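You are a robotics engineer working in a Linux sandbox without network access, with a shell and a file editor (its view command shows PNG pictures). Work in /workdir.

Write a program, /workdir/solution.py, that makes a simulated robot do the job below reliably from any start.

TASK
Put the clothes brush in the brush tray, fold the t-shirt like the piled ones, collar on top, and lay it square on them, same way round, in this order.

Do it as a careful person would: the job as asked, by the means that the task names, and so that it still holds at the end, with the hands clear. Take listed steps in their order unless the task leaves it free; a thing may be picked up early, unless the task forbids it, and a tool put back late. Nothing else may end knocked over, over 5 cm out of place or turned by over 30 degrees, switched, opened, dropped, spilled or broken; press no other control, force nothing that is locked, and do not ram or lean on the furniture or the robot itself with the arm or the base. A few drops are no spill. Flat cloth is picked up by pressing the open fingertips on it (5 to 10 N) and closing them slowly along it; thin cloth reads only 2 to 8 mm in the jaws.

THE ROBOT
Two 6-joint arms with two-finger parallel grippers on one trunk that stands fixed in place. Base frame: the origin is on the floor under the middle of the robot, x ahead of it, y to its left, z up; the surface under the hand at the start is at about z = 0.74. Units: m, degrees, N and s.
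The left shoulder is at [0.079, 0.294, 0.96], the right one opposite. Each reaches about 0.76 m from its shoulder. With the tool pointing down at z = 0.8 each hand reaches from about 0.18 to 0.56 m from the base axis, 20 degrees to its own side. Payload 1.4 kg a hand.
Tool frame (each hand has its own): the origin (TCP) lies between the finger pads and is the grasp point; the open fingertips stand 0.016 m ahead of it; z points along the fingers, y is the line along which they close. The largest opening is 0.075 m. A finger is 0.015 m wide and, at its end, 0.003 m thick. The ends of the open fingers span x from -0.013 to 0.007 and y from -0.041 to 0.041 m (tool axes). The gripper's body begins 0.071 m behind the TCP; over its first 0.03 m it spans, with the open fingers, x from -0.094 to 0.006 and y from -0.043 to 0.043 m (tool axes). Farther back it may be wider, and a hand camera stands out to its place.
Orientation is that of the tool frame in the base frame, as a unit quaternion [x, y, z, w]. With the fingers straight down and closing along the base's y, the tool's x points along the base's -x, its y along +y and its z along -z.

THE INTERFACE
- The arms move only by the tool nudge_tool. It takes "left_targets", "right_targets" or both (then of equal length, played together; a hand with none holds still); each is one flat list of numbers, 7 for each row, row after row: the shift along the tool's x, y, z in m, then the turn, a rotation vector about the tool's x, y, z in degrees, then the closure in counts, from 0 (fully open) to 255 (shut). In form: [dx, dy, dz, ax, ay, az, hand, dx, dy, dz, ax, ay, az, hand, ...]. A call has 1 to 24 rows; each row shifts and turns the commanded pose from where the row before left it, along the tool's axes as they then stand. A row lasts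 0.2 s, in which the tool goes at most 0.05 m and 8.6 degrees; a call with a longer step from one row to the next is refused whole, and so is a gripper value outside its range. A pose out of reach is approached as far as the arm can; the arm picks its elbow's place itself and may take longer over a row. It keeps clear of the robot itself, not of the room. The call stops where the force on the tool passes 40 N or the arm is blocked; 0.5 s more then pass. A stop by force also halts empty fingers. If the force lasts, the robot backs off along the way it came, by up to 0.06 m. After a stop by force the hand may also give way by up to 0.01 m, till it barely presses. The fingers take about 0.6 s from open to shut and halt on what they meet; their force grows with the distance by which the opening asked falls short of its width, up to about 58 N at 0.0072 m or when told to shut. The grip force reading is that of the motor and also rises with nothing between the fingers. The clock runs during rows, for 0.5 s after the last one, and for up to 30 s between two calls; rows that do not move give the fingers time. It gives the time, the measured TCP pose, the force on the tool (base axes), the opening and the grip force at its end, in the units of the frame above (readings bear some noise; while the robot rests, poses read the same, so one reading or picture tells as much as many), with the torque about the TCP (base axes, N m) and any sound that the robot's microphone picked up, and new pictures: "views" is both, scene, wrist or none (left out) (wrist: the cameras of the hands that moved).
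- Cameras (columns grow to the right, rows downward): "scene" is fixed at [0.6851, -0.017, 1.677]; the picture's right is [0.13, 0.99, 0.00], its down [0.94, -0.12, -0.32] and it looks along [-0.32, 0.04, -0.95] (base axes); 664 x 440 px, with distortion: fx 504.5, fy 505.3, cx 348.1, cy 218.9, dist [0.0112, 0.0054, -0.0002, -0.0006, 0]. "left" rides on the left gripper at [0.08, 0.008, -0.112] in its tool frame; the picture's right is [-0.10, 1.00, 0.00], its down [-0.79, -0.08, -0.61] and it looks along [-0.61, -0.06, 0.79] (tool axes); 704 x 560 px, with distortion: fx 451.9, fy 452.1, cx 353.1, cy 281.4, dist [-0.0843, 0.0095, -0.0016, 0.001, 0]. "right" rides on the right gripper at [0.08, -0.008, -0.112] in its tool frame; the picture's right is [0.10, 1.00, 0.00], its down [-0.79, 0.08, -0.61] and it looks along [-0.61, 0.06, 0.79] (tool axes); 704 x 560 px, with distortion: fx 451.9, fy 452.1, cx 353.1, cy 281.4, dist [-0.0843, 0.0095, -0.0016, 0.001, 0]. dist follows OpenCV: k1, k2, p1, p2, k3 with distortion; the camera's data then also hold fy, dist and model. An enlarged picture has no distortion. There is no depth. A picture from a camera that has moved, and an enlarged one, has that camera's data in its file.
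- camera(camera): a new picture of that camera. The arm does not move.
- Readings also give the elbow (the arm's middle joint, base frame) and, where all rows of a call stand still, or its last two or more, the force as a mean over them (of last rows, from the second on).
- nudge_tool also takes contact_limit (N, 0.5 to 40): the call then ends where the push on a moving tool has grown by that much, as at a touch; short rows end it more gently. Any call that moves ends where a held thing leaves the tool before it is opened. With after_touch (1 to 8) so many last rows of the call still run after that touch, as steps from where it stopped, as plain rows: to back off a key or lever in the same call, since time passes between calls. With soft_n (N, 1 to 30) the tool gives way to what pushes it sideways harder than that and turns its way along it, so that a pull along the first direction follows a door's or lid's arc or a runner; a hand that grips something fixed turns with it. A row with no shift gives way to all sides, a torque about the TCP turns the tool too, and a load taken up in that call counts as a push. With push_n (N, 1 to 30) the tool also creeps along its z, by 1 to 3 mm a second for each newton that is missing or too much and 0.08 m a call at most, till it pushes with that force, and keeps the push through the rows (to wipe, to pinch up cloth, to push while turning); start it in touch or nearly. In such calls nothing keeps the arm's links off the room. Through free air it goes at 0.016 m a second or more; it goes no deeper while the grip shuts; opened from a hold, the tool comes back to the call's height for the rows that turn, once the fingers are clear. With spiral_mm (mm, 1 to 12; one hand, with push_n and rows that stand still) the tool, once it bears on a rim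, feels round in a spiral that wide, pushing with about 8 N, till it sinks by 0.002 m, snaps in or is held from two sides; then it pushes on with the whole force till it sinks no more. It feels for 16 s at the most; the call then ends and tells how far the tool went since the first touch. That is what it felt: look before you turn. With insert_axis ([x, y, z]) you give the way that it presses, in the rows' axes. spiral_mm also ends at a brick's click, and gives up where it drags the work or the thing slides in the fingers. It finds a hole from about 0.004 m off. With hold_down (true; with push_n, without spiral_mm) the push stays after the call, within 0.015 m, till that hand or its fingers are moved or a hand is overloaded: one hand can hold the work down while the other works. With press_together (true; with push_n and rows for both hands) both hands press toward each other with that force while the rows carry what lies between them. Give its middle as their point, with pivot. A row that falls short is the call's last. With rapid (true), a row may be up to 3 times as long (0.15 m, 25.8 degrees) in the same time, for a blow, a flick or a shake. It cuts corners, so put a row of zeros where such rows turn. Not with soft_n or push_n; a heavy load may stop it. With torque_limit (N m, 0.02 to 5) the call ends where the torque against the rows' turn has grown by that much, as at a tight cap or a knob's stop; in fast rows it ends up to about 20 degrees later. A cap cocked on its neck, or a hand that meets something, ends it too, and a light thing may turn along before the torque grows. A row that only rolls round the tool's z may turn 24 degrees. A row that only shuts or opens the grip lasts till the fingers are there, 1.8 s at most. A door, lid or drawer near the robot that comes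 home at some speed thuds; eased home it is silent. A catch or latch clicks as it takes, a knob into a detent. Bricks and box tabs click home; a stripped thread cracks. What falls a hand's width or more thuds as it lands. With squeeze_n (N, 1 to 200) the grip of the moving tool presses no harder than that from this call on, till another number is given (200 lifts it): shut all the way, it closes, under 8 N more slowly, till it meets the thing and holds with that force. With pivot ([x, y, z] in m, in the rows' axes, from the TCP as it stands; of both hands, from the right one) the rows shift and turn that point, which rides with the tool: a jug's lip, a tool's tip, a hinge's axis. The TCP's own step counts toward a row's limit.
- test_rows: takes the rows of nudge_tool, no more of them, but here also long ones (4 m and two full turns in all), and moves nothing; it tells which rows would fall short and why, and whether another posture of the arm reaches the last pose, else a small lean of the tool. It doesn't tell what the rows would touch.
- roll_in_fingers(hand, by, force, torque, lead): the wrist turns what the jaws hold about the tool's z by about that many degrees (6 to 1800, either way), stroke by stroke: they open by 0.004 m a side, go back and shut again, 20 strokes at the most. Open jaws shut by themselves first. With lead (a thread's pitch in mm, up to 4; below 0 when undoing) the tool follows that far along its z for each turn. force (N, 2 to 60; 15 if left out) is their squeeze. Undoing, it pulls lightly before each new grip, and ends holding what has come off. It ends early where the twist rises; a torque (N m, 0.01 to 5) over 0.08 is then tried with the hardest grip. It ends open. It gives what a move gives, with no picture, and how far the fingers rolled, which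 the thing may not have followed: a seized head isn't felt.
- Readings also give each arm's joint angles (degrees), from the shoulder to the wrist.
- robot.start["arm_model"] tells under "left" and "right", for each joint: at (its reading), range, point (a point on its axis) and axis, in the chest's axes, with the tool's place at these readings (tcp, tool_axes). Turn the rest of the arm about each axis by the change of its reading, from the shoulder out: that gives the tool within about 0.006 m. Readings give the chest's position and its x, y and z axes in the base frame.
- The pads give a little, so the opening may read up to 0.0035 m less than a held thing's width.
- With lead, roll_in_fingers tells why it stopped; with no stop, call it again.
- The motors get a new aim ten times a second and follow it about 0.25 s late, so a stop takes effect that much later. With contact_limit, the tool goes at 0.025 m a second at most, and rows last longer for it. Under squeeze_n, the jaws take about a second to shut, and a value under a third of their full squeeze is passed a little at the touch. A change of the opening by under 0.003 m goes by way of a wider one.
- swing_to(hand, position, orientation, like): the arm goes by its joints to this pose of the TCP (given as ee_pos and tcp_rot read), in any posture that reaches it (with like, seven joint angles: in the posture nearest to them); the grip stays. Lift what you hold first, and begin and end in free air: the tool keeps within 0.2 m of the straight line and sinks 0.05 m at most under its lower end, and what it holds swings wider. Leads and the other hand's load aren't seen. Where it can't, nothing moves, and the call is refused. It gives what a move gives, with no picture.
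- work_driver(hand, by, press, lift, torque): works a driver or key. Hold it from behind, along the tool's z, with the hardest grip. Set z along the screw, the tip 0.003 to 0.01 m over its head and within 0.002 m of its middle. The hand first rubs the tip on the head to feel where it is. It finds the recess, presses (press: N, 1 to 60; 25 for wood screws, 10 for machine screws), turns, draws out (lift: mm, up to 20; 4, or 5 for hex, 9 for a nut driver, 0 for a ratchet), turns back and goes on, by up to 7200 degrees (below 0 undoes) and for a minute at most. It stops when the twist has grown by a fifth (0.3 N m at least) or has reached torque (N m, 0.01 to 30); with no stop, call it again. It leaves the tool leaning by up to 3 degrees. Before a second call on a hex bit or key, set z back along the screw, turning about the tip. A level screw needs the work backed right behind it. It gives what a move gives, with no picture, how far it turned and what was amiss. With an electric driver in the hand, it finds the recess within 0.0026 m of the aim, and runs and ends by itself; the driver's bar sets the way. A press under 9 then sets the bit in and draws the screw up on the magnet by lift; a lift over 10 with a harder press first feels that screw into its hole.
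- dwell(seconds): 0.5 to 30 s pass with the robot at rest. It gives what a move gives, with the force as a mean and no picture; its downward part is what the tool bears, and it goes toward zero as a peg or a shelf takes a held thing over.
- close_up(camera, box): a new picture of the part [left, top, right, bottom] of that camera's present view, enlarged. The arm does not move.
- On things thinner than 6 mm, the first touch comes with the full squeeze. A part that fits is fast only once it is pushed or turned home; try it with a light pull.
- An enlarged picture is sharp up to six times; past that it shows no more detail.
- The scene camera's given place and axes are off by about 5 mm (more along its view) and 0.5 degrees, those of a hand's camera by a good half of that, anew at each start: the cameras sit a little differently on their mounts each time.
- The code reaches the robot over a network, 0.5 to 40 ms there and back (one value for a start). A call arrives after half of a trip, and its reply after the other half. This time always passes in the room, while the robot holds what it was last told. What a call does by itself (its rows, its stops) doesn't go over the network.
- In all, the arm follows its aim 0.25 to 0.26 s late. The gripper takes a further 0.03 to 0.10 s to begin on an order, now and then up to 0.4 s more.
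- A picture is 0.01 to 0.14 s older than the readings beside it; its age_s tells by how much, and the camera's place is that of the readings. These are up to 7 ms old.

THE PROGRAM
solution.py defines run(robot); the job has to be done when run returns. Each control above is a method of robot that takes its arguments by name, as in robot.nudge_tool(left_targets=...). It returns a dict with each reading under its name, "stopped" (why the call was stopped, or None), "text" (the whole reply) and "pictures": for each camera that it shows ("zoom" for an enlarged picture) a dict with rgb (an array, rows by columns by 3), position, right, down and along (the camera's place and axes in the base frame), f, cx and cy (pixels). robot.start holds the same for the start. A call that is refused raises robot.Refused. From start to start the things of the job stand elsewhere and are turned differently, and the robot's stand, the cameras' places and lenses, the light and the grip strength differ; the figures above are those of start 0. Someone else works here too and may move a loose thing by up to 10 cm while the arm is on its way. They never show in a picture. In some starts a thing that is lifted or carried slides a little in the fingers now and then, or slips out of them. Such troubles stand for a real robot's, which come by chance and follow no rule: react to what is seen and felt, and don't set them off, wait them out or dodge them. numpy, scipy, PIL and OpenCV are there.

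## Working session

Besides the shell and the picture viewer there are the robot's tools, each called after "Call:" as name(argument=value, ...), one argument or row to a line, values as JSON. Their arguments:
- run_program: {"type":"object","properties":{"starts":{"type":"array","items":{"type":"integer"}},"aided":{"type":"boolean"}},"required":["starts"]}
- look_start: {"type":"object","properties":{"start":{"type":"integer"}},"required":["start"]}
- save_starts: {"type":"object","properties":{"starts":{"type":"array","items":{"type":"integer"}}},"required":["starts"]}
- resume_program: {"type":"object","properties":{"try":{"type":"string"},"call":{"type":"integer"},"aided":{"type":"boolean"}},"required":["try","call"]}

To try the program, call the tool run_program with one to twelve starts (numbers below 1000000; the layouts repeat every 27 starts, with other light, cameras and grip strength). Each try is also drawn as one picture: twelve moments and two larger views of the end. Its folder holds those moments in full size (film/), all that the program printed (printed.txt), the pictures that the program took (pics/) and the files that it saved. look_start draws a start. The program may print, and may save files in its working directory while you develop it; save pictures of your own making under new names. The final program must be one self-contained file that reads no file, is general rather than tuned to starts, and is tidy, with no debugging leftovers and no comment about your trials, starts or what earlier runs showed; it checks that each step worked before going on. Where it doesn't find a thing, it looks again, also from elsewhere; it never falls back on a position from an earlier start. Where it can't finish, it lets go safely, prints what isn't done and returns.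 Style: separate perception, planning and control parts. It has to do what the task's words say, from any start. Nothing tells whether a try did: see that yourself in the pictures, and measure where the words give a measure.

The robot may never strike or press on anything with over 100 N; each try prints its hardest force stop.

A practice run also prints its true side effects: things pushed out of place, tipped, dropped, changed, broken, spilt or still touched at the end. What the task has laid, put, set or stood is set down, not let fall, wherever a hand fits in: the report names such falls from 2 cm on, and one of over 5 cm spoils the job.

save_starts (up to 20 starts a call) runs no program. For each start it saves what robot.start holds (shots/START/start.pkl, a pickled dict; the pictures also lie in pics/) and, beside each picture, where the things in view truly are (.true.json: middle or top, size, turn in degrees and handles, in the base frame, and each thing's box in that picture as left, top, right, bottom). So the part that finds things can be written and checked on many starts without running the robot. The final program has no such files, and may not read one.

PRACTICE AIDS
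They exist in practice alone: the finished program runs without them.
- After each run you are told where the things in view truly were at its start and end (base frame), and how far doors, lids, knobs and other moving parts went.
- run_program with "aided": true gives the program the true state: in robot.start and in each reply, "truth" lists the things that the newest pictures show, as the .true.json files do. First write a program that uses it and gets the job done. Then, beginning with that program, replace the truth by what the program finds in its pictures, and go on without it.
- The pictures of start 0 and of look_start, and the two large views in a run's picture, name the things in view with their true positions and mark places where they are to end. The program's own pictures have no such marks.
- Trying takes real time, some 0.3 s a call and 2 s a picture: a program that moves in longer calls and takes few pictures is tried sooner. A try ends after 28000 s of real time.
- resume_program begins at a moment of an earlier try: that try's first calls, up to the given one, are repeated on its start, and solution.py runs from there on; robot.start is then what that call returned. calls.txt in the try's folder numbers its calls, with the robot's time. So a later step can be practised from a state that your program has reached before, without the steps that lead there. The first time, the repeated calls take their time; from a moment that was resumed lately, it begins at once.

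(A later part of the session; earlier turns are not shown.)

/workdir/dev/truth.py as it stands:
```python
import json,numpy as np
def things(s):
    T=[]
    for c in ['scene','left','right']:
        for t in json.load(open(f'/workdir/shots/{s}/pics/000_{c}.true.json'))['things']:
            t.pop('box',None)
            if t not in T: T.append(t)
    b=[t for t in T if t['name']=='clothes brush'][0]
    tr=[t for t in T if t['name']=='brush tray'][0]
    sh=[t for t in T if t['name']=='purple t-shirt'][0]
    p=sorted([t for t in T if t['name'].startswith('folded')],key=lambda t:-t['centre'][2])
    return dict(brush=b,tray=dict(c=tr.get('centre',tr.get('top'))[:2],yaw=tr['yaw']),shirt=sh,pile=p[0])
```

```bash
cd /workdir; cat src/2_plan.py src/3_ctl.py
```

```text
# ---------------------------------------------------------------- planning

class Arm:
    """Closed-form inverse kinematics of one arm, from the model the robot gives."""

    MARGINS = vec(5, 5, 36, 6, 5, 4)    # kept free at both ends of each joint's range

    def __init__(self, model, chest):
        self.turning = [i for i, axis in enumerate(model["axis"]) if any(axis)]
        self.at, self.range, points, axes = (np.array(model[key], float)[self.turning]
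                                             for key in ("at", "range", "point", "axis"))
        self.points, self.axes = points + chest, axes
        self.offsets = np.zeros(6)      # true joint angles less the read ones
        self.base, shoulder, elbow, knuckle, tilt, roll = self.points
        tcp, rot = model["tcp"] + chest, np.array(model["tool_axes"]).T
        wrist = roll + axes[5] * ((tilt - roll) @ axes[5])
        out = unit((wrist - self.base) * FLAT)
        across = np.cross(UP, out)
        self.wrist = rot.T @ (wrist - tcp)
        self.shoulder = complex((shoulder - self.base) @ out, shoulder[2])
        self.upper, self.fore, self.palm = (
            np.linalg.norm(np.cross(b - a, axis)) for a, b, axis in
            ((shoulder, elbow, across), (elbow, knuckle, across), (knuckle, wrist, axes[4])))
        self.signs = np.sign((axes * [UP, -across, -across, -across, out, rot[:, 2]]).sum(1))
        self.zero = self.at - self.signs * self.link_angles(tcp, rot)

    def link_angles(self, pos, rot):
        """Each link's angle to the one before it; the elbow is straight for a pose too far."""
        wrist = pos + rot @ self.wrist
        out = unit((wrist - self.base) * FLAT)
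        across = np.cross(UP, out)
        fingers = rot[:, 2]
        pitch = np.arctan2(fingers @ out, -fingers[2])
        span = (complex((wrist - self.base) @ out, wrist[2]) - self.shoulder
                + self.palm * 1j * np.exp(1j * pitch))
        cosine = (self.upper ** 2 + abs(span) ** 2 - self.fore ** 2) / (2 * self.upper * abs(span))
        upper = np.angle(span) + np.arccos(np.clip(cosine, -1, 1))
        fore = np.angle(span - self.upper * np.exp(1j * upper))
        return np.degrees([np.arctan2(out[1], out[0]), upper, fore - upper, pitch - fore,
                           np.arcsin(np.clip(fingers @ across, -1, 1)),
                           np.arctan2(across @ rot[:, 0], across @ rot[:, 1])])

    def joints(self, pos, rot):
        return self.zero + self.signs * self.link_angles(pos, rot)

    def displacement(self, pos, rot, offsets):
        """The motion of the tool when the joints turn on by `offsets` from this pose."""
        turns = self.joints(pos, rot) - self.at
        before, after = (functools.reduce(np.matmul, map(rigid, self.axes * angles[:, None],
                                                         self.points))
                         for angles in (turns, turns + offsets))
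        return after @ np.linalg.inv(before)

    def reaches(self, pos, rot):
        joints = self.joints(pos, rot) - self.offsets
        return bool(np.all((joints > self.range[:, 0] + self.MARGINS)
                           & (joints < self.range[:, 1] - self.MARGINS)))

    def azimuth(self, pos):
        return heading_of(pos - self.base)

    def within_reach(self, pos, rot):
        """The orientation nearest to `rot` that the arm can take at `pos`.

        The fingers lean away from the shoulder, and then turn, as far as needed.
        """
        axis = np.cross(towards(self.azimuth(pos)), UP)
        for turn in (0, 5, -5, 10, -10, 15, -15, 22, -22, 30, -30):
            for lean in range(0, 66, 3):
                leaning = turn_about(axis, lean) @ turn_about(UP, turn) @ rot
                if self.reaches(pos, leaning):
                    return leaning
        raise Failed(f"the place {np.round(pos, 2)} is out of reach")


class Hold(namedtuple("Hold", "yaw lean side")):
    """How the hand stands to the brush, in the angles of `tool`."""

    @property
    def rot(self):
        return tool(*self)

    @property
    def height(self):
        """Of the TCP, with the pads on the brush's back and the lower finger off the table."""
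        return BRUSH_TOP - 0.004 + 0.015 * abs(np.sin(np.radians(self.side)))


def level_hold(arm, place, yaw, lean, most):
    """The hold at `place` that tilts least to the side, by `most` at most; else None."""
    for side in sorted(range(-most, most + 1, 4), key=abs):
        hold = Hold(wrapped(yaw), lean, side)
        if all(arm.reaches(place.at(z=hold.height + lift), hold.rot) for lift in (0, 0.05)):
            return hold
    return None


def plan_set_down(arm, target, lean):
    """Cost and hold for laying a brush, held with `lean`, lengthwise at `target`."""
    options = []
    for flip, askew, pitch in itertools.product((0, 180), (0, -10, 10), (0, -8, 8)):
        hold = level_hold(arm, target, target.heading + flip + askew, lean + pitch, 48)
        if hold:
            options.append((hold.side ** 2 / 20 + 0.7 * abs(askew) + abs(pitch), hold))
    return min(options, default=(np.inf, None))


def plan_pick(arm, brush, target):
    """The hold for picking the brush up that suits the target too; None if there is none."""
    options = []
    for lean in (0, 10, 20, 30):
        cost = plan_set_down(arm, target, lean)[0]
        for flip in (0, 180):
            hold = level_hold(arm, brush, brush.heading + flip, lean, 20)
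            if hold and np.isfinite(cost):
                options.append((cost + hold.side ** 2 / 15 + 0.1 * lean, hold))
    return min(options, default=(np.inf, None))[1]


def carry_path(arm, start, end, first, last):
    """A level path from one hold to another, bowed away from the pile."""
    path = []
    for share in np.linspace(0, 1, 7):
        pos = start + share * (end - start)
        pos[0] += np.sin(np.pi * share) * 0.3 * max(0.0, end[0] - start[0])
        hold = Hold(*np.add(first, share * np.subtract(last, first)))
        path.append(Waypoint(pos, arm.within_reach(pos, hold.rot)))
    return path


# ----------------------------------------------------------------- control

Waypoint = namedtuple("Waypoint", "pos rot gap", defaults=(None, None, None))


def corners(xs, ys, zs):
    return np.array(list(itertools.product(xs, ys, zs)), float)


class Hand:
    """One hand: where it is and where it has been told to go (its aim).

    Both are true poses; the robot's readings and commands differ by the arm's joint offsets.
    """

    def __init__(self, name, start):
        self.name = name
        self.side = 1 if name == "left" else -1
        self.arm = Arm(start["arm_model"][name], vec(*start["chest position"]))
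        self.read(start)
        self.aim = Waypoint(self.pos, self.rot, min(self.gap, FULL_GAP))

    def read(self, reply):
        self.reading = (vec(*reply[f"{self.name}_ee_pos"]),
                        Rotation.from_quat(reply[f"{self.name}_tcp_rot"]).as_matrix())
        self.correction = self.arm.displacement(*self.reading, self.arm.offsets)
        self.pos = moved(self.correction, self.reading[0])
        self.rot = self.correction[:3, :3] @ self.reading[1]
        self.gap = reply[f"{self.name}_finger_gap"]
        self.elbow = vec(*reply[f"{self.name}_elbow"])

    def allowing_for_lag(self, target):
        """The aim that brings the hand to `target`, going by how it trails its aim now."""
        return target + (self.aim.pos - self.pos) * vec(0.8, 0.8, 1.0)

    def command_for(self, pos, rot):
        motion = self.arm.displacement(pos, rot, -self.arm.offsets)
        return moved(motion, pos), motion[:3, :3] @ rot

    def row_to(self, pose):
        """The nudge_tool row from the aim to `pose`, which becomes the aim."""
        (start, axes), (end, rot) = self.command_for(*self.aim[:2]), self.command_for(*pose[:2])
        row = [*axes.T @ (end - start), *turn_between(axes, rot),
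               round(255 * (1 - pose.gap / FULL_GAP))]
        self.aim = pose
        return [float(value) for value in row]

    def gripper_parts(self):
        """Corners of convex parts that cover the fingers and the gripper's front."""
        parts = [corners((-0.09, 0.006), (-0.05, 0.05), (-0.066, -0.09))]
        for side in (-1, 1):
            face = side * (self.gap / 2 - 0.001)
            parts.append(np.vstack([
                corners((-0.013, 0.007), (face, face + side * 0.005), [TIP]),
                corners((-0.035, 0.012), (face, face + side * 0.028), [-0.055]),
                corners((-0.06, 0.006), (face, face + side * 0.028), [-0.075])]))
        return [self.pos + part @ self.rot.T for part in parts]

    def arm_parts(self):
        """The same for the rest of the hand, its camera and the arm."""
        parts = [corners((-0.095, 0.01), (-0.05, 0.05), (-0.07, -0.27)),
                 corners((0.0, 0.11), (-0.025, 0.025), (-0.09, -0.15))]
        parts = [self.pos + part @ self.rot.T for part in parts]
        joints = [self.arm.base, self.elbow, self.pos + self.rot @ (self.arm.wrist * 1.4)]
        cube = corners(*[(-0.04, 0.04)] * 3)
        return parts + [np.vstack([a + cube, b + cube]) for a, b in itertools.pairwise(joints)]


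class Rig:
    """Moves both hands and takes the pictures."""

    def __init__(self, robot):
        self.robot = robot
        self.left, self.right = Hand("left", robot.start), Hand("right", robot.start)
        self.hands = (self.left, self.right)
        self.scene_correction = np.eye(4)

    def read(self, reply):
        for hand in self.hands:
            hand.read(reply)
        return reply

    def look(self, through=None, hidden=()):
        """A view from the camera of the hand `through`, or else from the scene camera."""
        name = through.name if through else "scene"
        obstacles = list(hidden)
        for hand in self.hands:
            obstacles += hand.gripper_parts() + ([] if hand is through else hand.arm_parts())
        correction = through.correction if through else self.scene_correction
        return View(self.robot.camera(camera=name)["pictures"][name], correction, obstacles)

    def move(self, paths, step=0.04, hold=0, **options):
        """Take the hands through their waypoints together; False if they were stopped."""
        poses = {hand: [hand.aim] for hand in paths}
        for waypoints in zip(*paths.values()):
            legs = {}
            for hand, waypoint in zip(paths, waypoints):
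                start = poses[hand][-1]
                end = Waypoint(*(old if new is None else new for old, new in zip(start, waypoint)))
                legs[hand] = (start, end, turn_between(start.rot, end.rot))
            count = int(max(max(np.linalg.norm(end.pos - start.pos) / step, np.linalg.norm(turn) / 7.5)
                            for start, end, turn in legs.values()) - 1e-6) + 1
            for hand, (start, end, turn) in legs.items():
                poses[hand] += [Waypoint(
                    start.pos + share * (end.pos - start.pos),
                    start.rot @ Rotation.from_rotvec(share * turn, degrees=True).as_matrix(),
                    start.gap + share * (end.gap - start.gap))
                    for share in np.arange(1, count + 1) / count]
        poses = {hand: path[1:] + path[-1:] * hold for hand, path in poses.items()}
        for first in range(0, max(map(len, poses.values())), 24):
            rows = {f"{hand.name}_targets": [value for pose in path[first:first + 24]
                                             for value in hand.row_to(pose)]
                    for hand, path in poses.items()}
            reply = self.read(self.robot.nudge_tool(**rows, **options))
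            if reply["stopped"] or "out of reach" in reply["text"]:
                for hand in paths:
                    hand.aim = Waypoint(hand.pos, hand.rot, hand.aim.gap)
                return False
        return True

    def settle(self, targets, tolerance=0.004):
        """Make up for what the soft joints have left of the way to the targets."""
        if any(np.linalg.norm(target - hand.pos) > tolerance for hand, target in targets.items()):
            self.move({hand: [Waypoint(hand.allowing_for_lag(target))]
                       for hand, target in targets.items()}, step=0.02)

    def set_gap(self, hands, gap, **options):
        self.move({hand: [Waypoint(gap=gap)] for hand in hands}, **options)

    def fly(self, hand, pos, rot):
        """Swing an empty hand through free air; this also resets its aim exactly."""
        rot = hand.arm.within_reach(pos, rot)
        command = hand.command_for(pos, rot)
        like = np.zeros(7)
        like[hand.arm.turning] = hand.arm.joints(*command)
        try:
            self.read(self.robot.swing_to(
                hand=hand.name, position=command[0].tolist(), like=like.tolist(),
                orientation=Rotation.from_matrix(command[1]).as_quat().tolist()))
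            hand.aim = Waypoint(pos, rot, hand.aim.gap)
        except self.robot.Refused:
            self.move({hand: [Waypoint(pos, rot)]})
        if np.linalg.norm(hand.pos - pos) > 0.04:
            hand.aim = Waypoint(hand.pos, hand.rot, hand.aim.gap)
            raise Failed(f"the {hand.name} arm was stopped on its way")

    def rise(self, hands, height=0.88):
        """Take hands straight up, clear of everything on the table."""
        targets = {hand: at_height(hand.aim.pos, height)
                   for hand in hands if hand.aim.pos[2] < height}
        if targets:
            self.move({hand: [Waypoint(pos, hand.arm.within_reach(pos, hand.aim.rot))]
                       for hand, pos in targets.items()})

    def park(self, *hands):
        """Take hands out to their sides, where they hide nothing from the scene camera."""
        for hand in hands:
            self.fly(hand, vec(0.24, hand.side * 0.54, 0.95), tool(hand.side * 45, 10))
```

```bash
cd /workdir; cat src/4_job.py dev/dbg.py dev/off.py dev/build.sh
```

```text
# ------------------------------------------------------------------- steps

class Job:
    """The steps of the task, and what has been seen of the things so far."""

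    def __init__(self, robot):
        self.rig = Rig(robot)
        self.brush = self.tray = self.pile = self.shirt = None

    def locate(self, name, shape, near, span, swing):
        """Find a thing with the scene camera, or else from above it with a hand's camera."""
        rig = self.rig
        place = shape.find([rig.look()], near, span, swing)
        for ahead, left in ((0, 0), (0.1, 0), (-0.1, 0), (0, 0.15), (0, -0.15)):
            if place:
                return place
            spot = near.at(z=0.93) + vec(ahead, left, 0)
            hand = rig.left if spot[1] > 0 else rig.right
            azimuth = hand.arm.azimuth(spot)
            rig.fly(hand, spot - 0.1 * towards(azimuth), tool(azimuth, 15))
            place = shape.find([rig.look(hand)], near, span, swing)
            rig.park(hand)
        if not place:
            raise Failed(f"the {name} was not found")
        return place

    def survey(self):
        self.rig.park(*self.rig.hands)
        self.pile = self.locate("pile", PILE, Place(0.38, -0.24, 0), 0.18, 30)
        self.tray = self.locate("tray", TRAY, Place(0.62, -0.22, 90), 0.2, 90)
        self.brush = self.locate("brush", BRUSH, Place(0.48, 0.1, 0), 0.25, 90)
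        self.shirt = self.locate("t-shirt", SHIRT, Place(0.25, 0.2, 0), 0.15, 30)

    # The brush

    def stow_brush(self):
        """Put the brush in its tray, again if it slips or the tray is moved meanwhile."""
        rig = self.rig
        for _ in range(5):
            hand = rig.right
            if plan_pick(hand.arm, self.brush, self.tray):
                self.brush_to_tray(hand)
            else:
                hand = rig.left
                self.brush_to_middle(hand)
            rig.rise([hand])
            rig.park(hand)
            self.tray = self.locate("tray", TRAY, self.tray, 0.15, 90)
            self.brush = self.locate("brush", BRUSH, Place(0.52, -0.06, 0), 0.36, 90)
            offset = self.brush.at() - self.tray.at()
            if (abs(offset @ self.tray.ahead) < 0.04 and abs(offset @ self.tray.left) < 0.03
                    and abs(wrapped(self.brush.heading - self.tray.heading, 180)) < 28):
                return
        raise Failed("the brush did not stay in the tray")

    def brush_to_middle(self, hand):
        """Hand the brush over to where the right arm reaches it."""
        target = Place(0.42, 0.04, 20)
        first = self.pick_brush(hand, target)
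        if first:
            last = plan_set_down(hand.arm, target, first.lean)[1]
            lift = hand.pos[2] - first.height
            path = carry_path(hand.arm, at_height(hand.pos, CARRY), target.at(z=CARRY), first, last)
            if self.rig.move({hand: path}):
                self.set_brush_down(hand, target.at(z=last.height + lift), last)

    def brush_to_tray(self, hand):
        rig = self.rig
        lean = plan_pick(hand.arm, self.brush, self.tray).lean
        target, _ = self.sight(hand, TRAY, self.tray, 0.09,
                               lambda place: plan_set_down(hand.arm, place, lean)[1])
        target = target or self.tray
        rig.rise([hand])
        first = self.pick_brush(hand, target)
        if not first:
            return
        lift = hand.pos[2] - first.height
        last = plan_set_down(hand.arm, target, first.lean)[1]
        path = carry_path(hand.arm, at_height(hand.pos, CARRY), target.at(z=CARRY), first, last)
        if not rig.move({hand: path[:4]}):
            return
        TRAY.find([rig.look()], self.tray, 0.13, 40)
        if not rig.move({hand: path[4:]}):
            return
        TRAY.find([rig.look()], self.tray, 0.02, 8)
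        TRAY.find([rig.look(hand)], target, 0.03, 10)
        self.set_brush_down(hand, target.at(z=last.height + lift), last)

    def sight(self, hand, shape, place, distance, hold_at):
        """Hover before a thing till the hand's camera shows it where it was expected.

        Gives its place as that hand sees it, and the hold; (None, None) if it is lost.
        """
        rig = self.rig
        for _ in range(3):
            hold = hold_at(place)
            if not hold:
                break
            hover = place.at(z=hold.height + 0.01) - distance * hold.rot[:, 2]
            rig.rise([hand])
            rig.fly(hand, at_height(hover, 0.9), hold.rot)
            rig.move({hand: [Waypoint(hover, hand.arm.within_reach(hover, hold.rot), FULL_GAP)]})
            seen = shape.find([rig.look(hand)], place, 0.13, 60)
            if not seen:
                break
            turned = seen.heading - place.heading
            if seen.distance(place) < 0.035 and abs(turned) < 12:
                return seen, hold._replace(yaw=hold.yaw + turned)
            place = seen
        return None, None

    def pick_brush(self, hand, target):
        """Take the brush across its back; gives the hold, or None if it was missed."""
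        rig = self.rig
        brush, hold = self.sight(hand, BRUSH, self.brush, 0.05,
                                 lambda place: plan_pick(hand.arm, place, target))
        if not brush:
            return None
        grip = brush.at(z=hold.height)
        rot = hand.arm.within_reach(grip, hold.rot)
        rig.move({hand: [Waypoint(hand.allowing_for_lag(grip - 0.03 * rot[:, 2]), rot, 0.064),
                         Waypoint(hand.allowing_for_lag(grip))]}, step=0.02)
        rig.set_gap([hand], 0.0, hold=2, squeeze_n=20)
        if hand.gap > 0.025:
            return hold
        rig.set_gap([hand], 0.06)
        return None

    def set_brush_down(self, hand, pos, hold):
        rig = self.rig
        rig.move({hand: [Waypoint(hand.allowing_for_lag(pos + 0.03 * UP), hold.rot)]})
        rig.move({hand: [Waypoint(hand.allowing_for_lag(pos - 0.003 * UP))]}, step=0.015)
        rig.set_gap([hand], 0.058, hold=1, squeeze_n=200)


def run(robot):
    job = Job(robot)
    job.survey()
    job.stow_brush()
# debugging wrapper appended to the program in development runs
import time as _time
np.set_printoptions(precision=3,suppress=True,linewidth=200,legacy='1.25')
Place.__repr__=lambda s:'(%.3f %.3f %.1f)'%tuple(s)
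class _Spy:
    def __init__(s,r): s.r=r; s.start=r.start; s.Refused=r.Refused; s.n=0; s.t0=_time.time(); s.truth=r.start.get('truth'); s.rig=None; s.last={}
    def __getattr__(s,k):
        f=getattr(s.r,k)
        def g(**kw):
            import sys
            fr=sys._getframe(1); names=[]
            while fr and len(names)<5:
                if fr.f_code.co_name not in('<dictcomp>','<listcomp>','run','_run'): names.append(fr.f_code.co_name)
                if fr.f_code.co_name=='run': break
                fr=fr.f_back
            try: r=f(**kw)
            except s.Refused as e: print('   REFUSED',k,e); raise
            s.n+=1; s.raw=r.get('truth')
            if k in('camera','close_up'):
                print(f"[{s.n}] cam {kw.get('camera')} <{'<'.join(names[1:3])}")
                if r.get('truth'):
                    for t in r['truth']:
                        key=t['name']
                        if key.startswith('folded') and t['centre'][2]<0.785 or 'centre' not in t: continue
                        val=str({a:b for a,b in t.items() if a in('centre','yaw','tilt','corners','own_corners','neck','top_z')})
                        if s.last.get(key)!=val: print('        TRUE',key,val); s.last[key]=val
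            else:
                line=f"[{s.n}] {k[:5]} <{'<'.join(names[:3])} t={r.get('clock')} real={_time.time()-s.t0:.0f} {r['stopped'] or ''}"
                for h in s.rig.hands:
                    if h.name+'_targets' in kw or kw.get('hand')==h.name:
                        p=vec(*r[h.name+'_ee_pos']); R=Rotation.from_quat(r[h.name+'_tcp_rot']).as_matrix()
                        a,aR=(vec(*kw['position']),Rotation.from_quat(kw['orientation']).as_matrix()) if k=='swing_to' else h.command_for(*h.aim[:2])
                        line+=f"\n       {h.name[0]} {moved(h.arm.displacement(p,R,h.arm.offsets),p)} e{np.round((p-a)*1000).astype(int)} a{np.linalg.norm(turn_between(R,aR)):.0f} F{np.round(r[h.name+'_contact_force']).astype(int)} gap {r[h.name+'_finger_gap']}"
                ex=[l for l in r['text'].split('\n') if not l.startswith(('left_','right_','chest','clock','left joints','right joints'))]
                print(line,*ex,flush=True)
            return r
        return g
_look=Rig.look; _views=[]
def _newlook(s,*a,**k):
    v=_look(s,*a,**k); import pickle
    v.n=s.robot.n; v.name=a[0].name if a and a[0] else 'scene'; v.truth=dict(s.robot.last)
    hid=np.isnan(v.maps['cloth'])
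    v.draw=v.picture['rgb'].copy(); v.draw[cv2.morphologyEx(hid.astype('u1'),cv2.MORPH_GRADIENT,np.ones((2,2)))>0]=(255,255,0)
    pickle.dump(dict(picture=v.picture,hidden=np.packbits(hid),truth=s.robot.raw,hands={h.name:(h.pos,h.rot,h.gap) for h in s.hands},readings={h.name:h.reading for h in s.hands},offsets={h.name:h.arm.offsets for h in s.hands},model=s.robot.start.get('arm_model'),corr=(a[0].correction if a and a[0] else s.scene_correction)),open(f'v{v.n:03d}_{v.name}.pkl','wb'))
    _save(v); return v
def _save(v):
    if hasattr(v,'draw'): cv2.imwrite(f'v{v.n:03d}_{v.name}.jpg',v.draw[...,::-1])
def _dots(v,pts,col,r=2):
    if not hasattr(v,'draw'): return
    c,w,a=v.project(np.array(pts,float).reshape(-1,3))
    for x,y,k in zip(c,w,a):
        if k: cv2.circle(v.draw,(int(round(x)),int(round(y))),r,col,-1)
    _save(v)
Rig.look=_newlook
_find=Shape.find
def _newfind(s,views,near,*a,**k):
    p=_find(s,views,near,*a,**k); name=[n for n,o in globals().items() if o is s]
    print('     find',name,near,'->',p,p and [round(float(s.score(v,np.array([p]),0.007)[0]),2) for v in views])
    if p:
        for v in views: _dots(v,[p.at(q.real,q.imag,s.top) for q in s.points],(0,255,0))
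    return p
Shape.find=_newfind
_run=run; _init=Rig.__init__
def _newinit(s,robot): _init(s,robot); robot.rig=s
Rig.__init__=_newinit
def run(robot): _run(_Spy(robot))
import sys,time,pickle,glob,os; sys.path.insert(0,'/workdir/dev')
exec(''.join(open(f).read() for f in sorted(glob.glob('/workdir/src/[0-9]_*.py'))))
from truth import things
np.set_printoptions(precision=3,suppress=True,linewidth=200,legacy='1.25')
Place.__repr__=lambda s:'(%.3f %.3f %.1f)'%tuple(s)
def loadview(f):
    d=pickle.load(open(f,'rb')); v=View(d['picture'],d.get('corr',np.eye(4)),[]); sh=v.maps['cloth'].shape
    hid=np.unpackbits(d['hidden'])[:sh[0]*sh[1]].reshape(sh).astype(bool)
    for m in v.maps.values(): m[hid]=np.nan
    v.d=d; v.start=int(f.split('_start')[1].split('/')[0]); v.name=f.split('runs/')[1][:-4]
    t=things(v.start%27); oc=np.array(t['shirt']['own_corners'])
    v.true=dict(SHIRT=Place(*(oc[0]+oc[1])[:2]/2,0),BRUSH=Place(*t['brush']['centre'][:2],t['brush']['yaw']),TRAY=Place(*t['tray']['c'],t['tray']['yaw']),PILE=Place(*t['pile']['centre'][:2],t['pile']['yaw']+90))
    for o in d['truth'] or []:
        if o['name']=='clothes brush': v.true['BRUSH']=Place(*o['centre'][:2],o['yaw']); v.bz=o['centre'][2]
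        if o['name']=='brush tray': v.true['TRAY']=Place(*o.get('centre',o.get('top'))[:2],o['yaw'])
    return v
def startview(s):
    st=pickle.load(open(f'/workdir/shots/{s}/start.pkl','rb'))
    class R: start=st
    rig=Rig(R); v=View(st['pictures']['scene'],np.eye(4),[p for h in rig.hands for p in h.gripper_parts()+h.arm_parts()])
    t=things(s); oc=np.array(t['shirt']['own_corners']); v.name='shot%d'%s
    v.true=dict(SHIRT=Place(*(oc[0]+oc[1])[:2]/2,0),BRUSH=Place(*t['brush']['centre'][:2],t['brush']['yaw']),TRAY=Place(*t['tray']['c'],t['tray']['yaw']),PILE=Place(*t['pile']['centre'][:2],t['pile']['yaw']+90))
    return v
def err(p,t,per=180): return '%4.0f %4.0f %4.0f'%((p.x-t.x)*1e3,(p.y-t.y)*1e3,wrapped(p.heading-t.heading,per))
#!/bin/bash
# build.sh [extra files appended before the debug wrapper]; "final" builds the plain program
cd /workdir
if [ "$1" = final ]; then cat src/[0-9]_*.py > solution.py; else cat src/[0-9]_*.py "$@" dev/dbg.py > solution.py; fi
python3 -m py_compile solution.py && wc -l solution.py
```

```bash
cd /workdir; cat dev/lib.py; cat /tmp/x.py; ls runs; ls runs/024_start4
```

```text
import numpy as np, time, pickle
from scipy.spatial.transform import Rotation as Rot
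from kin import Arm, tool, DOWN, load
np.set_printoptions(precision=3,suppress=True,linewidth=160)
V=lambda *a: np.array(a,float)
UP=V(0,0,1)
def counts(gap): return float(np.clip(255*(1-gap/0.075),0,255))
def rot(axis,deg): return Rot.from_rotvec(np.radians(deg)*np.asarray(axis,float)/np.linalg.norm(axis)).as_matrix()
class H: pass
class Rig:
    def __init__(s,robot,grips=(0,0)):
        s.robot=robot; s.h={n:H() for n in ('left','right')}; s.arm=load(0); s.t0=time.time(); s.n=0
        s.read(robot.start)
        for (n,h),g in zip(s.h.items(),grips): h.aim=h.pos.copy(); h.aimR=h.R.copy(); h.grip=g
    def read(s,r):
        s.last=r
        if 'truth' in r: s.truth=r['truth']
        if 'left_ee_pos' not in r: return r
        for n,h in s.h.items():
            h.pos=V(*r[n+'_ee_pos']); h.R=Rot.from_quat(r[n+'_tcp_rot']).as_matrix(); h.gap=r[n+'_finger_gap']; h.F=V(*r[n+'_contact_force']); h.q=np.radians(np.delete(r[n+'_joint angles'],2))
        return r
    def log(s,tag,names=('left','right')):
        print(f"[{s.n}] {tag} t={s.last.get('clock')} real={time.time()-s.t0:.0f} stop={s.last['stopped']}")
        for n in names:
            h=s.h[n]; print('     ',n,h.pos,'err',(h.pos-h.aim)*1000//1,'ang %.1f'%np.degrees(Rot.from_matrix(h.R@h.aimR.T).magnitude()),'F',h.F,'gap',h.gap,'gf',s.last.get(n+'_grasp_force'),flush=True)
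    def shirt(s):
        for t in s.truth:
            if t['name']=='purple t-shirt': print('   SHIRT',{k:v for k,v in t.items() if k not in('name','box')}); return t
    def cam(s,name):
        s.n+=1; r=s.robot.camera(camera=name); s.truth=r.get('truth'); return r['pictures'][name]
    def zoom(s,name,box):
        s.n+=1; r=s.robot.close_up(camera=name,box=box); return r['pictures']['zoom']
    def move(s,tag='move',step=0.04,turn=8,hold=0,**kw):
        paths={n:kw.pop(n) for n in ('left','right') if n in kw}
        N=max(len(p) for p in paths.values())
        cur={n:(s.h[n].aim,s.h[n].aimR,s.h[n].grip) for n in paths}
        poses={n:[] for n in paths}
        for i in range(N):
            nxt={}
            for n,p in paths.items():
                w=tuple(p[min(i,len(p)-1)])+(None,None)
                nxt[n]=tuple(c if x is None else x for c,x in zip(cur[n],w))
            k=1
            for n in paths:
                k=max(k,int(np.ceil(np.linalg.norm(nxt[n][0]-cur[n][0])/step-1e-6)),int(np.ceil(np.degrees(Rot.from_matrix(cur[n][1].T@nxt[n][1]).magnitude())/turn-1e-6)))
            for n in paths:
                rv=Rot.from_matrix(cur[n][1].T@nxt[n][1]).as_rotvec()
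                for j in range(1,k+1):
                    f=j/k
                    poses[n].append((cur[n][0]+f*(nxt[n][0]-cur[n][0]),cur[n][1]@Rot.from_rotvec(f*rv).as_matrix(),cur[n][2]+f*(nxt[n][2]-cur[n][2])))
            cur=nxt
        for n in paths: poses[n]+= [poses[n][-1]]*hold
        M=len(next(iter(poses.values())))
        views=kw.pop('views',None)
        for a in range(0,M,24):
            args=dict(kw)
            if views and a+24>=M: args['views']=views
            for n in paths:
                h=s.h[n]; rows=[]
                for p,R,g in poses[n][a:a+24]:
                    rows+=list(h.aimR.T@(p-h.aim))+list(np.degrees(Rot.from_matrix(h.aimR.T@R).as_rotvec()))+[round(g)]
                    h.aim,h.aimR,h.grip=p,R,g
                args[n+'_targets']=[float(x) for x in rows]
            s.n+=1; r=s.read(s.robot.nudge_tool(**args))
            s.log(tag,paths)
            extra=[l for l in r['text'].split('\n') if not l.startswith(('left_','right_','chest','clock','left joints','right joints'))]
            if extra: print('      TEXT',extra)
            if r['stopped'] or 'push_n' in kw:
                for n in paths: s.sync(n)
            if r['stopped']: break
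        return r
    def sync(s,n):
        h=s.h[n]; h.aim=h.pos.copy(); h.aimR=h.R.copy()
def tipposes(tip,R): return tip-0.016*R[:,2]
def pinch(g,spec,gap=0.04,push=6,views=None,nclose=6,drift=None):
    op=counts(gap)
    g.move('above',**{n:[(tipposes(t,R)+[0,0,0.06],R,op),(tipposes(t,R)+[0,0,0.006],)] for n,(t,R) in spec.items()},views=views)
    g.move('push',**{n:[(None,)]*6 for n in spec},push_n=push,views=views)
    g.move('close',**{n:[(None if drift is None else g.h[n].aim+drift[n]*k/nclose,None,op+(255-op)*k/nclose) for k in range(1,nclose+1)]+[(None,)] for n in spec},push_n=push,views=views)
def arc(p0,p1,h,n=8,R0=None,R1=None):
    out=[]
    for k in range(1,n+1):
        a=np.pi*k/n; f=(1-np.cos(a))/2
        R=None if R0 is None else R0@Rot.from_rotvec(k/n*Rot.from_matrix(R0.T@R1).as_rotvec()).as_matrix()
        out.append((p0+(p1-p0)*f+UP*h*np.sin(a),R))
    return out
def shirtframe(t):
    oc=np.array(t['own_corners']); o=(oc[0]+oc[1])/2; u=np.array(t['neck'])-o; u[2]=0; u/=np.linalg.norm(u); v=np.cross(UP,u)
    o[2]=0.742
    return o,u,v
def pinch2(g,spec,gap=0.04,depth=0.008,views=None,nclose=5,drift=None,high=0.05):
    op=counts(gap)
    g.move('above',**{n:[(tipposes(t,R)+[0,0,high],R,op),(tipposes(t,R)+[0,0,0.012],)] for n,(t,R) in spec.items()},views=views)
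    g.move('down',**{n:[(g.h[n].aim+(tipposes(t,R)-g.h[n].pos)*[1,1,0]-[0,0,0.012+depth],)] for n,(t,R) in spec.items()},step=0.01)
    g.move('close',**{n:[(None if drift is None else g.h[n].aim+drift[n]*k/nclose,None,op+(255-op)*k/nclose) for k in range(1,nclose+1)]+[(None,)] for n in spec},views=views)
def pinch3(g,spec,gap=0.035,push=5,views=None,nclose=5,high=0.05,axis=True):
    op=counts(gap)
    g.move('above',**{n:[(tipposes(t,R)+[0,0,high],R,op),(tipposes(t,R)+[0,0,0.008],)] for n,(t,R) in spec.items()},views=views)
    n0=list(spec)[0]
    ax=dict(insert_axis=[float(x) for x in g.h[n0].aimR.T@-UP]) if axis else {}
    aims={n:(g.h[n].aim.copy(),g.h[n].aimR.copy(),g.h[n].pos.copy()) for n in spec}
    g.move('close',**{n:[(None,)]*5+[(None,None,op+(255-op)*k/nclose) for k in range(1,nclose+1)]+[(None,)] for n in spec},push_n=push,views=views,**ax)
    for n in spec: g.h[n].aimR=aims[n][1]
def heading(d): return np.degrees(np.arctan2(d[1],d[0]))
def zoom_at(g,c,half):
    from view import project
    p=g.scene; u,v=project(p,c); s=half*p['f']/np.linalg.norm(np.array(c)-p['position'])
    return g.zoom('scene',[int(max(0,u-s*1.5)),int(max(0,v-s)),int(min(664,u+s*1.5)),int(min(440,v+s))])
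def reach(g,n,p,R,margin=0.012):
    a=g.arm[n]; rad=p-a.pt[0]; rad[2]=0; rad/=np.linalg.norm(rad); ax=np.cross(rad,UP)
    q=None
    for lam in range(0,80,2):
        R2=rot(ax,lam)@R
        q,e=a.ik(p+margin*rad,R2,it=30)
        if e<1e-3: return R2
    print('UNREACHABLE',n,p); return R
def sidetool(head,phi,roll): return tool(head,phi)@rot([0,0,1],roll)
def lowtip(R,gap):
    s=-np.sign(R[2,1]); return 0.016*R[:,2]+s*(gap/2+0.003)*R[:,1]
def scoop(g,spec,gap=0.05,depth=0.04,sink=0.006,views=None,back=0.02):
    # spec: name -> (edge point, R)
    op=counts(gap); d={}
    for n,(e,R) in spec.items():
        v=R[:,1]*np.sign(R[2,1]); v[2]=0; d[n]=v/np.linalg.norm(v)
    P={n:V(e[0],e[1],0.74)-back*d[n]-lowtip(R,gap) for n,(e,R) in spec.items()}
    g.move('above',**{n:[(P[n]+[0,0,0.07],R,op),(P[n]+[0,0,0.015],)] for n,(e,R) in spec.items()},squeeze_n=200)
    g.move('down',**{n:[(g.h[n].aim+(P[n]-g.h[n].pos)*[0.5,0.5,1]-[0,0,sink],)] for n in spec},step=0.01,views=views)
    g.move('slide',**{n:[(g.h[n].aim+(back+depth)*d[n],)] for n in spec},step=0.012,views=views)
    g.move('close',**{n:[(g.h[n].aim+(lowtip(R,gap)-lowtip(R,gap*(1-k/4)))*0.85,None,op+(255-op)*k/4) for k in range(1,5)] for n,(e,R) in spec.items()},hold=1,views=views)
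def ok(a,p,R,q=None):
    q,e=a.ik(p,R,q,it=40)
    m=np.degrees(np.minimum(q-a.rng[:,0],a.rng[:,1]-q))
    return e<1e-3 and (m>[5,5,20,6,5,3]).all()
def reach(g,n,p,R):
    a=g.arm[n]; rad=p-a.pt[0]; rad[2]=0; rad/=np.linalg.norm(rad); ax=np.cross(rad,UP)
    for lam in range(0,80,3):
        R2=rot(ax,lam)@R
        if ok(a,p,R2): return R2
    print('UNREACHABLE',n,p); return R
def edge(g,spec,gap=0.035,out=0.005,push=6,views=None,drift=0.7,nclose=4,high=0.06,top=0.012,wait=3):
    # spec: name -> (edge point (z=support), inward dir, R)
    op=counts(gap); P={}
    for n,(e,d,R) in spec.items():
        s=-np.sign(R[:,1]@d)
        P[n]=e-out*d-(0.016*R[:,2]+s*gap/2*R[:,1])
    g.move('above',**{n:[(P[n]+[0,0,high],R,op),(P[n]+[0,0,top+0.012],)] for n,(e,d,R) in spec.items()},squeeze_n=200)
    g.move('down',**{n:[(g.h[n].aim+(P[n]-g.h[n].pos)*[0.8,0.8,1]+[0,0,0.002],)] for n in spec},step=0.012,views=views)
    aims={n:g.h[n].aimR.copy() for n in spec}
    g.move('close',**{n:[(None,)]*wait+[(g.h[n].aim+d*drift*gap/2*k/nclose,None,op+(255-op)*k/nclose) for k in range(1,nclose+1)]+[(None,)] for n,(e,d,R) in spec.items()},push_n=push,views=views)
    for n in spec: g.h[n].aimR=aims[n]
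def package(t):
    c=np.array(t['corners']); c[:,2]=0.74; n=np.array(t['neck']); d=np.linalg.norm(c[:,:2]-n[:2],axis=1); i=np.argsort(-d)[:2]
    a,b=c[i]; 
    if a[1]<b[1]: a,b=b,a
    e=(a-b)/np.linalg.norm(a-b); inw=np.cross(UP,e)
    if inw@(n-a)<0: inw=-inw
    return a,b,e,inw
def run(robot):
    job=Job(robot); job.survey(); rig=job.rig; s=job.shirt
    P={rig.left:[(0.20,0.20,0.92,25,5),(0.24,-0.08,0.92,-25,10),(0.10,0.13,0.92,-90,10),
                 (0.345,0.247,0.80,31,20),(0.345,-0.247,0.80,-31,20),(0.04,0.12,0.81,-90,20),(0.23,-0.02,0.81,-90,22),(0.05,-0.13,0.82,0,-20)],
       rig.right:[(0.10,-0.15,0.92,90,10),(0.18,-0.26,0.92,25,5),(0.36,-0.36,0.92,75,15),
                 (0.04,-0.12,0.81,90,25),(0.22,-0.22,0.81,90,28),(0.28,-0.22,0.83,-20,30),(0.40,-0.40,0.84,80,30)]}
    for h,L in P.items():
        for u,v,z,yaw,lean in L:
            p=s.at(u,v,z); R=h.arm.within_reach(p,tool(yaw,lean))
            rig.rise([h],0.9); rig.fly(h,at_height(p,max(z,0.9))+(vec(0.03,0,0) if z<0.9 else 0),R)
            if z<0.9: rig.move({h:[Waypoint(p,R)]})
            rig.look(h)
        rig.rise([h],0.9); rig.park(h)
003_start14
004_start0
005_start0
006_start0
007_start0
008_start0
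009_start0
010_start0
011_start0
012_start0
013_start0
014_start0
015_start0
016_start0
017_start0
018_start0
019_start0
020_start0
021_start0
022_start1
022_start2
022_start3
023_start13
023_start16
023_start18
023_start21
023_start4
023_start7
024_start13
024_start16
024_start18
024_start22
024_start4
024_start7
calls.txt
film
film.png
pics
printed.txt
solution.py
v003_scene.jpg
v003_scene.pkl
v004_scene.jpg
v004_scene.pkl
v005_scene.jpg
v005_scene.pkl
v006_scene.jpg
v006_scene.pkl
v008_left.jpg
v008_left.pkl
v010_left.jpg
v010_left.pkl
v012_left.jpg
v012_left.pkl
v015_left.jpg
v015_left.pkl
v019_left.jpg
v019_left.pkl
v023_left.jpg
v023_left.pkl
v027_left.jpg
v027_left.pkl
v031_left.jpg
v031_left.pkl
v035_right.jpg
v035_right.pkl
v037_right.jpg
v037_right.pkl
v039_right.jpg
v039_right.pkl
v042_right.jpg
v042_right.pkl
v046_right.jpg
v046_right.pkl
v050_right.jpg
v050_right.pkl
v054_right.jpg
v054_right.pkl
```

```bash
cd /workdir; for t in 009 013 018 019 020; do echo "=== $t"; sed -n '/^def run/,$p' runs/${t}_start0/solution.py; done; cat dev/truth.py dev/view.py
```

```text
=== 009
def run(robot):
    g=Rig(robot,(0,0))
    L,Rr=g.h['left'],g.h['right']; g.cam('scene')
    o,u,v=shirtframe(g.shirt())
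    for side in (-1,1):
        a=heading(u)
        R0=tool(a+side*31,30 if side<0 else 20); R1=tool(a-side*31,25)
        tip=o+0.345*u+side*0.247*v
        pinch3(g,dict(left=(tip,R0)),views='wrist'); g.cam('scene'); t=g.shirt()
        oc=np.array(t['own_corners']); 
        if side<0: o,u,v=shirtframe(t)
        p0=L.aim.copy(); p1=tipposes(o+(0.345+0.02)*u+side*(0.215-0.235)*v,R1)+[0,0,0.02]
        A=arc(p0,p1,0.09,6,R0,R1)
        g.move('arc',left=A,step=0.03); g.shirt()
        g.move('open',left=[(None,None,counts(0.025))],hold=1)
        g.move('up',left=[(L.aim+[0,0,0.08],),(V(0.35,0.48,0.95),tool(0,0))]); g.cam('scene'); g.shirt()
=== 013
def run(robot):
    g=Rig(robot,(counts(0.025),0))
    L,Rr=g.h['left'],g.h['right']; g.scene=g.cam('scene'); g.shirt()
    for tip,a0,end,a1,h in ((V(0.282,0.364,0.742),-25,V(0.245,0.285,0.742),10,0.05),(V(0.255,0.128,0.742),0,V(0.25,0.185,0.742),0,0.03)):
        R0=tool(a0,-15); R1=tool(a1,-15)
        g.move(left=[(tip+[0.05,0,0.12],R0)])
        pinch3(g,dict(left=(tip,R0)),views='wrist',gap=0.03,push=6); g.shirt()
        p0=L.aim.copy(); p1=tipposes(end,R1)+[0,0,0.012]
        g.move('arc',left=arc(p0,p1,h,6,R0,R1),step=0.03,views='wrist'); g.shirt()
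        g.move('open',left=[(None,None,counts(0.025))],hold=1)
        g.move('up',left=[(L.aim+[0.02,0,0.08],),(V(0.35,0.48,0.95),tool(0,0))]); g.cam('scene'); g.shirt()
        zoom_at(g,V(0.27,0.26,0.75),0.12)
=== 018
def run(robot):
    g=Rig(robot,(counts(0.025),0))
    L,Rr=g.h['left'],g.h['right']; g.scene=g.cam('scene'); g.shirt()
    X=V(1,0,0); T=rot([0,1,0],-10)
    tl=V(0.231,0.322,0.74); tr=V(0.224,0.16,0.74); RL=T@tool(-90,20); RR=T@tool(90,25)
    g.move(left=[(tl+[0.07,0.03,0.14],RL,counts(0.035))],right=[(tr+[0.07,-0.06,0.14],RR,counts(0.035))],squeeze_n=200)
    edge(g,dict(left=(tl,X,RL),right=(tr,X,RR)),views='wrist'); g.shirt()
    pl,pr=L.aim.copy(),Rr.aim.copy()
    def go(pts,**kw):
        g.move('fold',left=[(V(x,pl[1]+0.004,z),reach(g,'left',V(x,pl[1],z),tool(-90,20))) for x,z in pts],right=[(V(x,pr[1]-0.004,z),reach(g,'right',V(x,pr[1],z),tool(90,25))) for x,z in pts],step=0.04,**kw)
    go([(0.255,0.86),(0.255,0.96),(0.255,1.04)],views='both'); t=g.shirt()
    xn=t['neck'][0]; xe=xn-0.015
    go([(0.29,0.96),(0.34,0.895),(xe-0.08,0.85),(xe,0.795)],views='both'); g.shirt()
    g.move('open',left=[(None,None,counts(0.025))],right=[(None,None,counts(0.025))],hold=1)
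    g.move('up',left=[(L.aim+[0.01,0.02,0.08],),(V(0.35,0.5,0.95),tool(-60,30))],right=[(Rr.aim+[0.0,-0.02,0.08],),(V(0.3,-0.2,0.95),tool(50,20))]); g.cam('scene'); g.shirt()
    zoom_at(g,V(0.42,0.24,0.75),0.16); g.cam('left')
=== 019
def run(robot):
    g=Rig(robot,(counts(0.025),counts(0.025)))
    L,Rr=g.h['left'],g.h['right']; g.scene=g.cam('scene'); t=g.shirt()
    c0=V(0.44,0.247,0.775); c1=V(0.345,0.09,0.765)
    g.move(left=[(c0+[0,0,0.12],tool(20),counts(0.06)),(c0+[0,0,0.05],tool(70)),(c0,)],right=[(V(0.3,-0.3,0.95),tool(50,25),0)])
    g.move('press',left=[(None,)]*4,push_n=4,views='wrist'); 
    p=L.aim.copy(); d=(c1-c0)*[1,1,0]
    g.move('turn',left=[(p+d*f,tool(70-180*f)) for f in (1/6,2/6,0.5)],push_n=4,turn=8); g.cam('right'); g.shirt()
    p[2]=L.aim[2]
    g.move('turn',left=[(p+d*f,tool(70-180*f)) for f in (4/6,5/6,1)],push_n=4,turn=8); g.cam('right'); g.shirt()
    g.move('up',left=[(L.aim+[0.0,0.0,0.08],),(V(0.35,0.45,0.95),tool(-60,30))]); g.cam('scene'); g.shirt()
    zoom_at(g,V(0.35,0.09,0.75),0.18); g.cam('right')
=== 020
def run(robot):
    g=Rig(robot,(counts(0.06),0))
    L,Rr=g.h['left'],g.h['right']
    g.move('turn',left=[(V(0.33,0.085,L.aim[2]-0.002),tool(-131))],push_n=4,turn=8)
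    g.move('up',left=[(L.aim+[0.0,0.0,0.08],),(V(0.40,0.33,0.92),tool(-90,20),counts(0.045))]); g.scene=g.cam('scene'); t=g.shirt()
    a,b,e,d=package(t); h=heading(e); T=rot(e,12); print(a,b,e,d)
    tl=a-0.025*e; tr=b+0.025*e
    RL=reach(g,'left',tl+[0,0,0.02],T@tool(h-180,22)); RR=reach(g,'right',tr+[0,0,0.02],T@tool(h,28))
    g.move(left=[(tl+[0.0,0.03,0.14],RL)],right=[(tr+[-0.02,-0.04,0.14],RR,counts(0.045))],squeeze_n=200)
    edge(g,dict(left=(tl,d,RL),right=(tr,d,RR)),gap=0.045,out=0.012,top=0.025,views='wrist'); g.shirt()
    w=np.linalg.norm((L.pos-Rr.pos)[:2])/2+0.002; m=(L.pos+Rr.pos)/2
    def go(pts,**kw):
        g.move('carry',left=[(V(x,y+w,z),reach(g,'left',V(x,y+w,z),tool(-90,22))) for x,y,z in pts],right=[(V(x,y-w,z),reach(g,'right',V(x,y-w,z),tool(90,28))) for x,y,z in pts],step=0.035,**kw)
    go([(m[0]-0.01,m[1],0.86),(0.40,m[1],0.96),(0.40,m[1]-0.03,1.06)],views='both'); g.shirt()
    go([(0.43,-0.1,1.07),(0.455,-0.216,1.07)],views='both'); g.shirt()
    go([(0.445,-0.216,1.03),(0.39,-0.216,0.975),(0.31,-0.216,0.905),(0.235,-0.216,0.84)],views='both'); g.shirt()
    g.move('open',left=[(None,None,counts(0.03))],right=[(None,None,counts(0.03))],hold=1)
    g.move('up',left=[(L.aim+[0.0,0.02,0.08],),(V(0.33,0.1,0.92),tool(-90,35),0)],right=[(Rr.aim+[0.0,-0.02,0.08],),(V(0.33,-0.5,0.95),tool(60,20))]); g.cam('scene'); g.shirt()
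    zoom_at(g,V(0.34,-0.22,0.8),0.16); g.cam('left')
import json,numpy as np
def things(s):
    T=[]
    for c in ['scene','left','right']:
        for t in json.load(open(f'/workdir/shots/{s}/pics/000_{c}.true.json'))['things']:
            t.pop('box',None)
            if t not in T: T.append(t)
    b=[t for t in T if t['name']=='clothes brush'][0]
    tr=[t for t in T if t['name']=='brush tray'][0]
    sh=[t for t in T if t['name']=='purple t-shirt'][0]
    p=sorted([t for t in T if t['name'].startswith('folded')],key=lambda t:-t['centre'][2])
    return dict(brush=b,tray=dict(c=tr.get('centre',tr.get('top'))[:2],yaw=tr['yaw']),shirt=sh,pile=p[0])
import numpy as np, cv2, json, sys, glob, os
from PIL import Image
def loadpic(f):
    p={k:(np.array(v) if isinstance(v,list) else v) for k,v in json.load(open(f[:-4]+'.json')).items()}
    p['rgb']=np.array(Image.open(f).convert('RGB')); return p
def project(p,P):
    d=np.asarray(P,float)-p['position']; z=d@p['along']; x=d@p['right']/z; y=d@p['down']/z
    k1,k2,p1,p2,k3=p.get('dist',np.zeros(5)); r=x*x+y*y; g=1+r*(k1+r*(k2+r*k3))
    u=x*g+2*p1*x*y+p2*(r+2*x*x); v=y*g+p1*(r+2*y*y)+2*p2*x*y
    bad=(z<0.02)|(r>1.5)
    return np.where(bad,-99,u*p['f']+p['cx']),np.where(bad,-99,v*p.get('fy',p['f'])+p['cy'])
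def top(p,z=0.743,x=(0.12,0.82),y=(-0.48,0.62),res=0.002):
    X,Y=np.meshgrid(np.arange(x[1],x[0],-res),np.arange(y[1],y[0],-res),indexing='ij')
    u,v=project(p,np.stack([X,Y,np.full_like(X,z)],-1))
    return cv2.remap(p['rgb'],u.astype('f4'),v.astype('f4'),cv2.INTER_CUBIC)
def grid(im,x=(0.12,0.82),y=(-0.48,0.62),res=0.002):
    o=im.copy()
    for a in np.arange(np.ceil(x[0]*10)/10,x[1],0.1):
        r=int(round((x[1]-a)/res)); cv2.line(o,(0,r),(im.shape[1],r),(255,255,0),1)
    for a in np.arange(np.ceil(y[0]*10)/10,y[1],0.1):
        c=int(round((y[1]-a)/res)); cv2.line(o,(c,0),(c,im.shape[0]),(255,255,0),1)
    o=cv2.addWeighted(o,0.25,im,0.75,0)
    for a in np.arange(np.ceil(x[0]*10)/10,x[1],0.1): cv2.putText(o,'%.1f'%a,(0,int((x[1]-a)/res)),0,0.35,(255,255,0))
    for a in np.arange(np.ceil(y[0]*10)/10,y[1],0.1): cv2.putText(o,'%.1f'%a,(int((y[1]-a)/res),10),0,0.35,(255,255,0))
    return o
if __name__=='__main__':
    run=sorted(glob.glob(f'/workdir/runs/{sys.argv[1]}*'))[-1]; cols=int(sys.argv[2]); res=float(sys.argv[3])
    fs=[]
    for p in sys.argv[4:]: fs+=sorted(glob.glob(f'{run}/pics/{p}.png'))
    ims=[]
    for f in fs:
        im=grid(top(loadpic(f),res=res),res=res); cv2.putText(im,os.path.basename(f)[:-4],(20,28),0,0.5,(255,255,255)); ims.append(im)
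    while len(ims)%cols: ims.append(ims[0]*0)
    M=np.vstack([np.hstack(ims[i:i+cols]) for i in range(0,len(ims),cols)])
    Image.fromarray(M).save('/tmp/m.png'); print(M.shape,len(fs))
```

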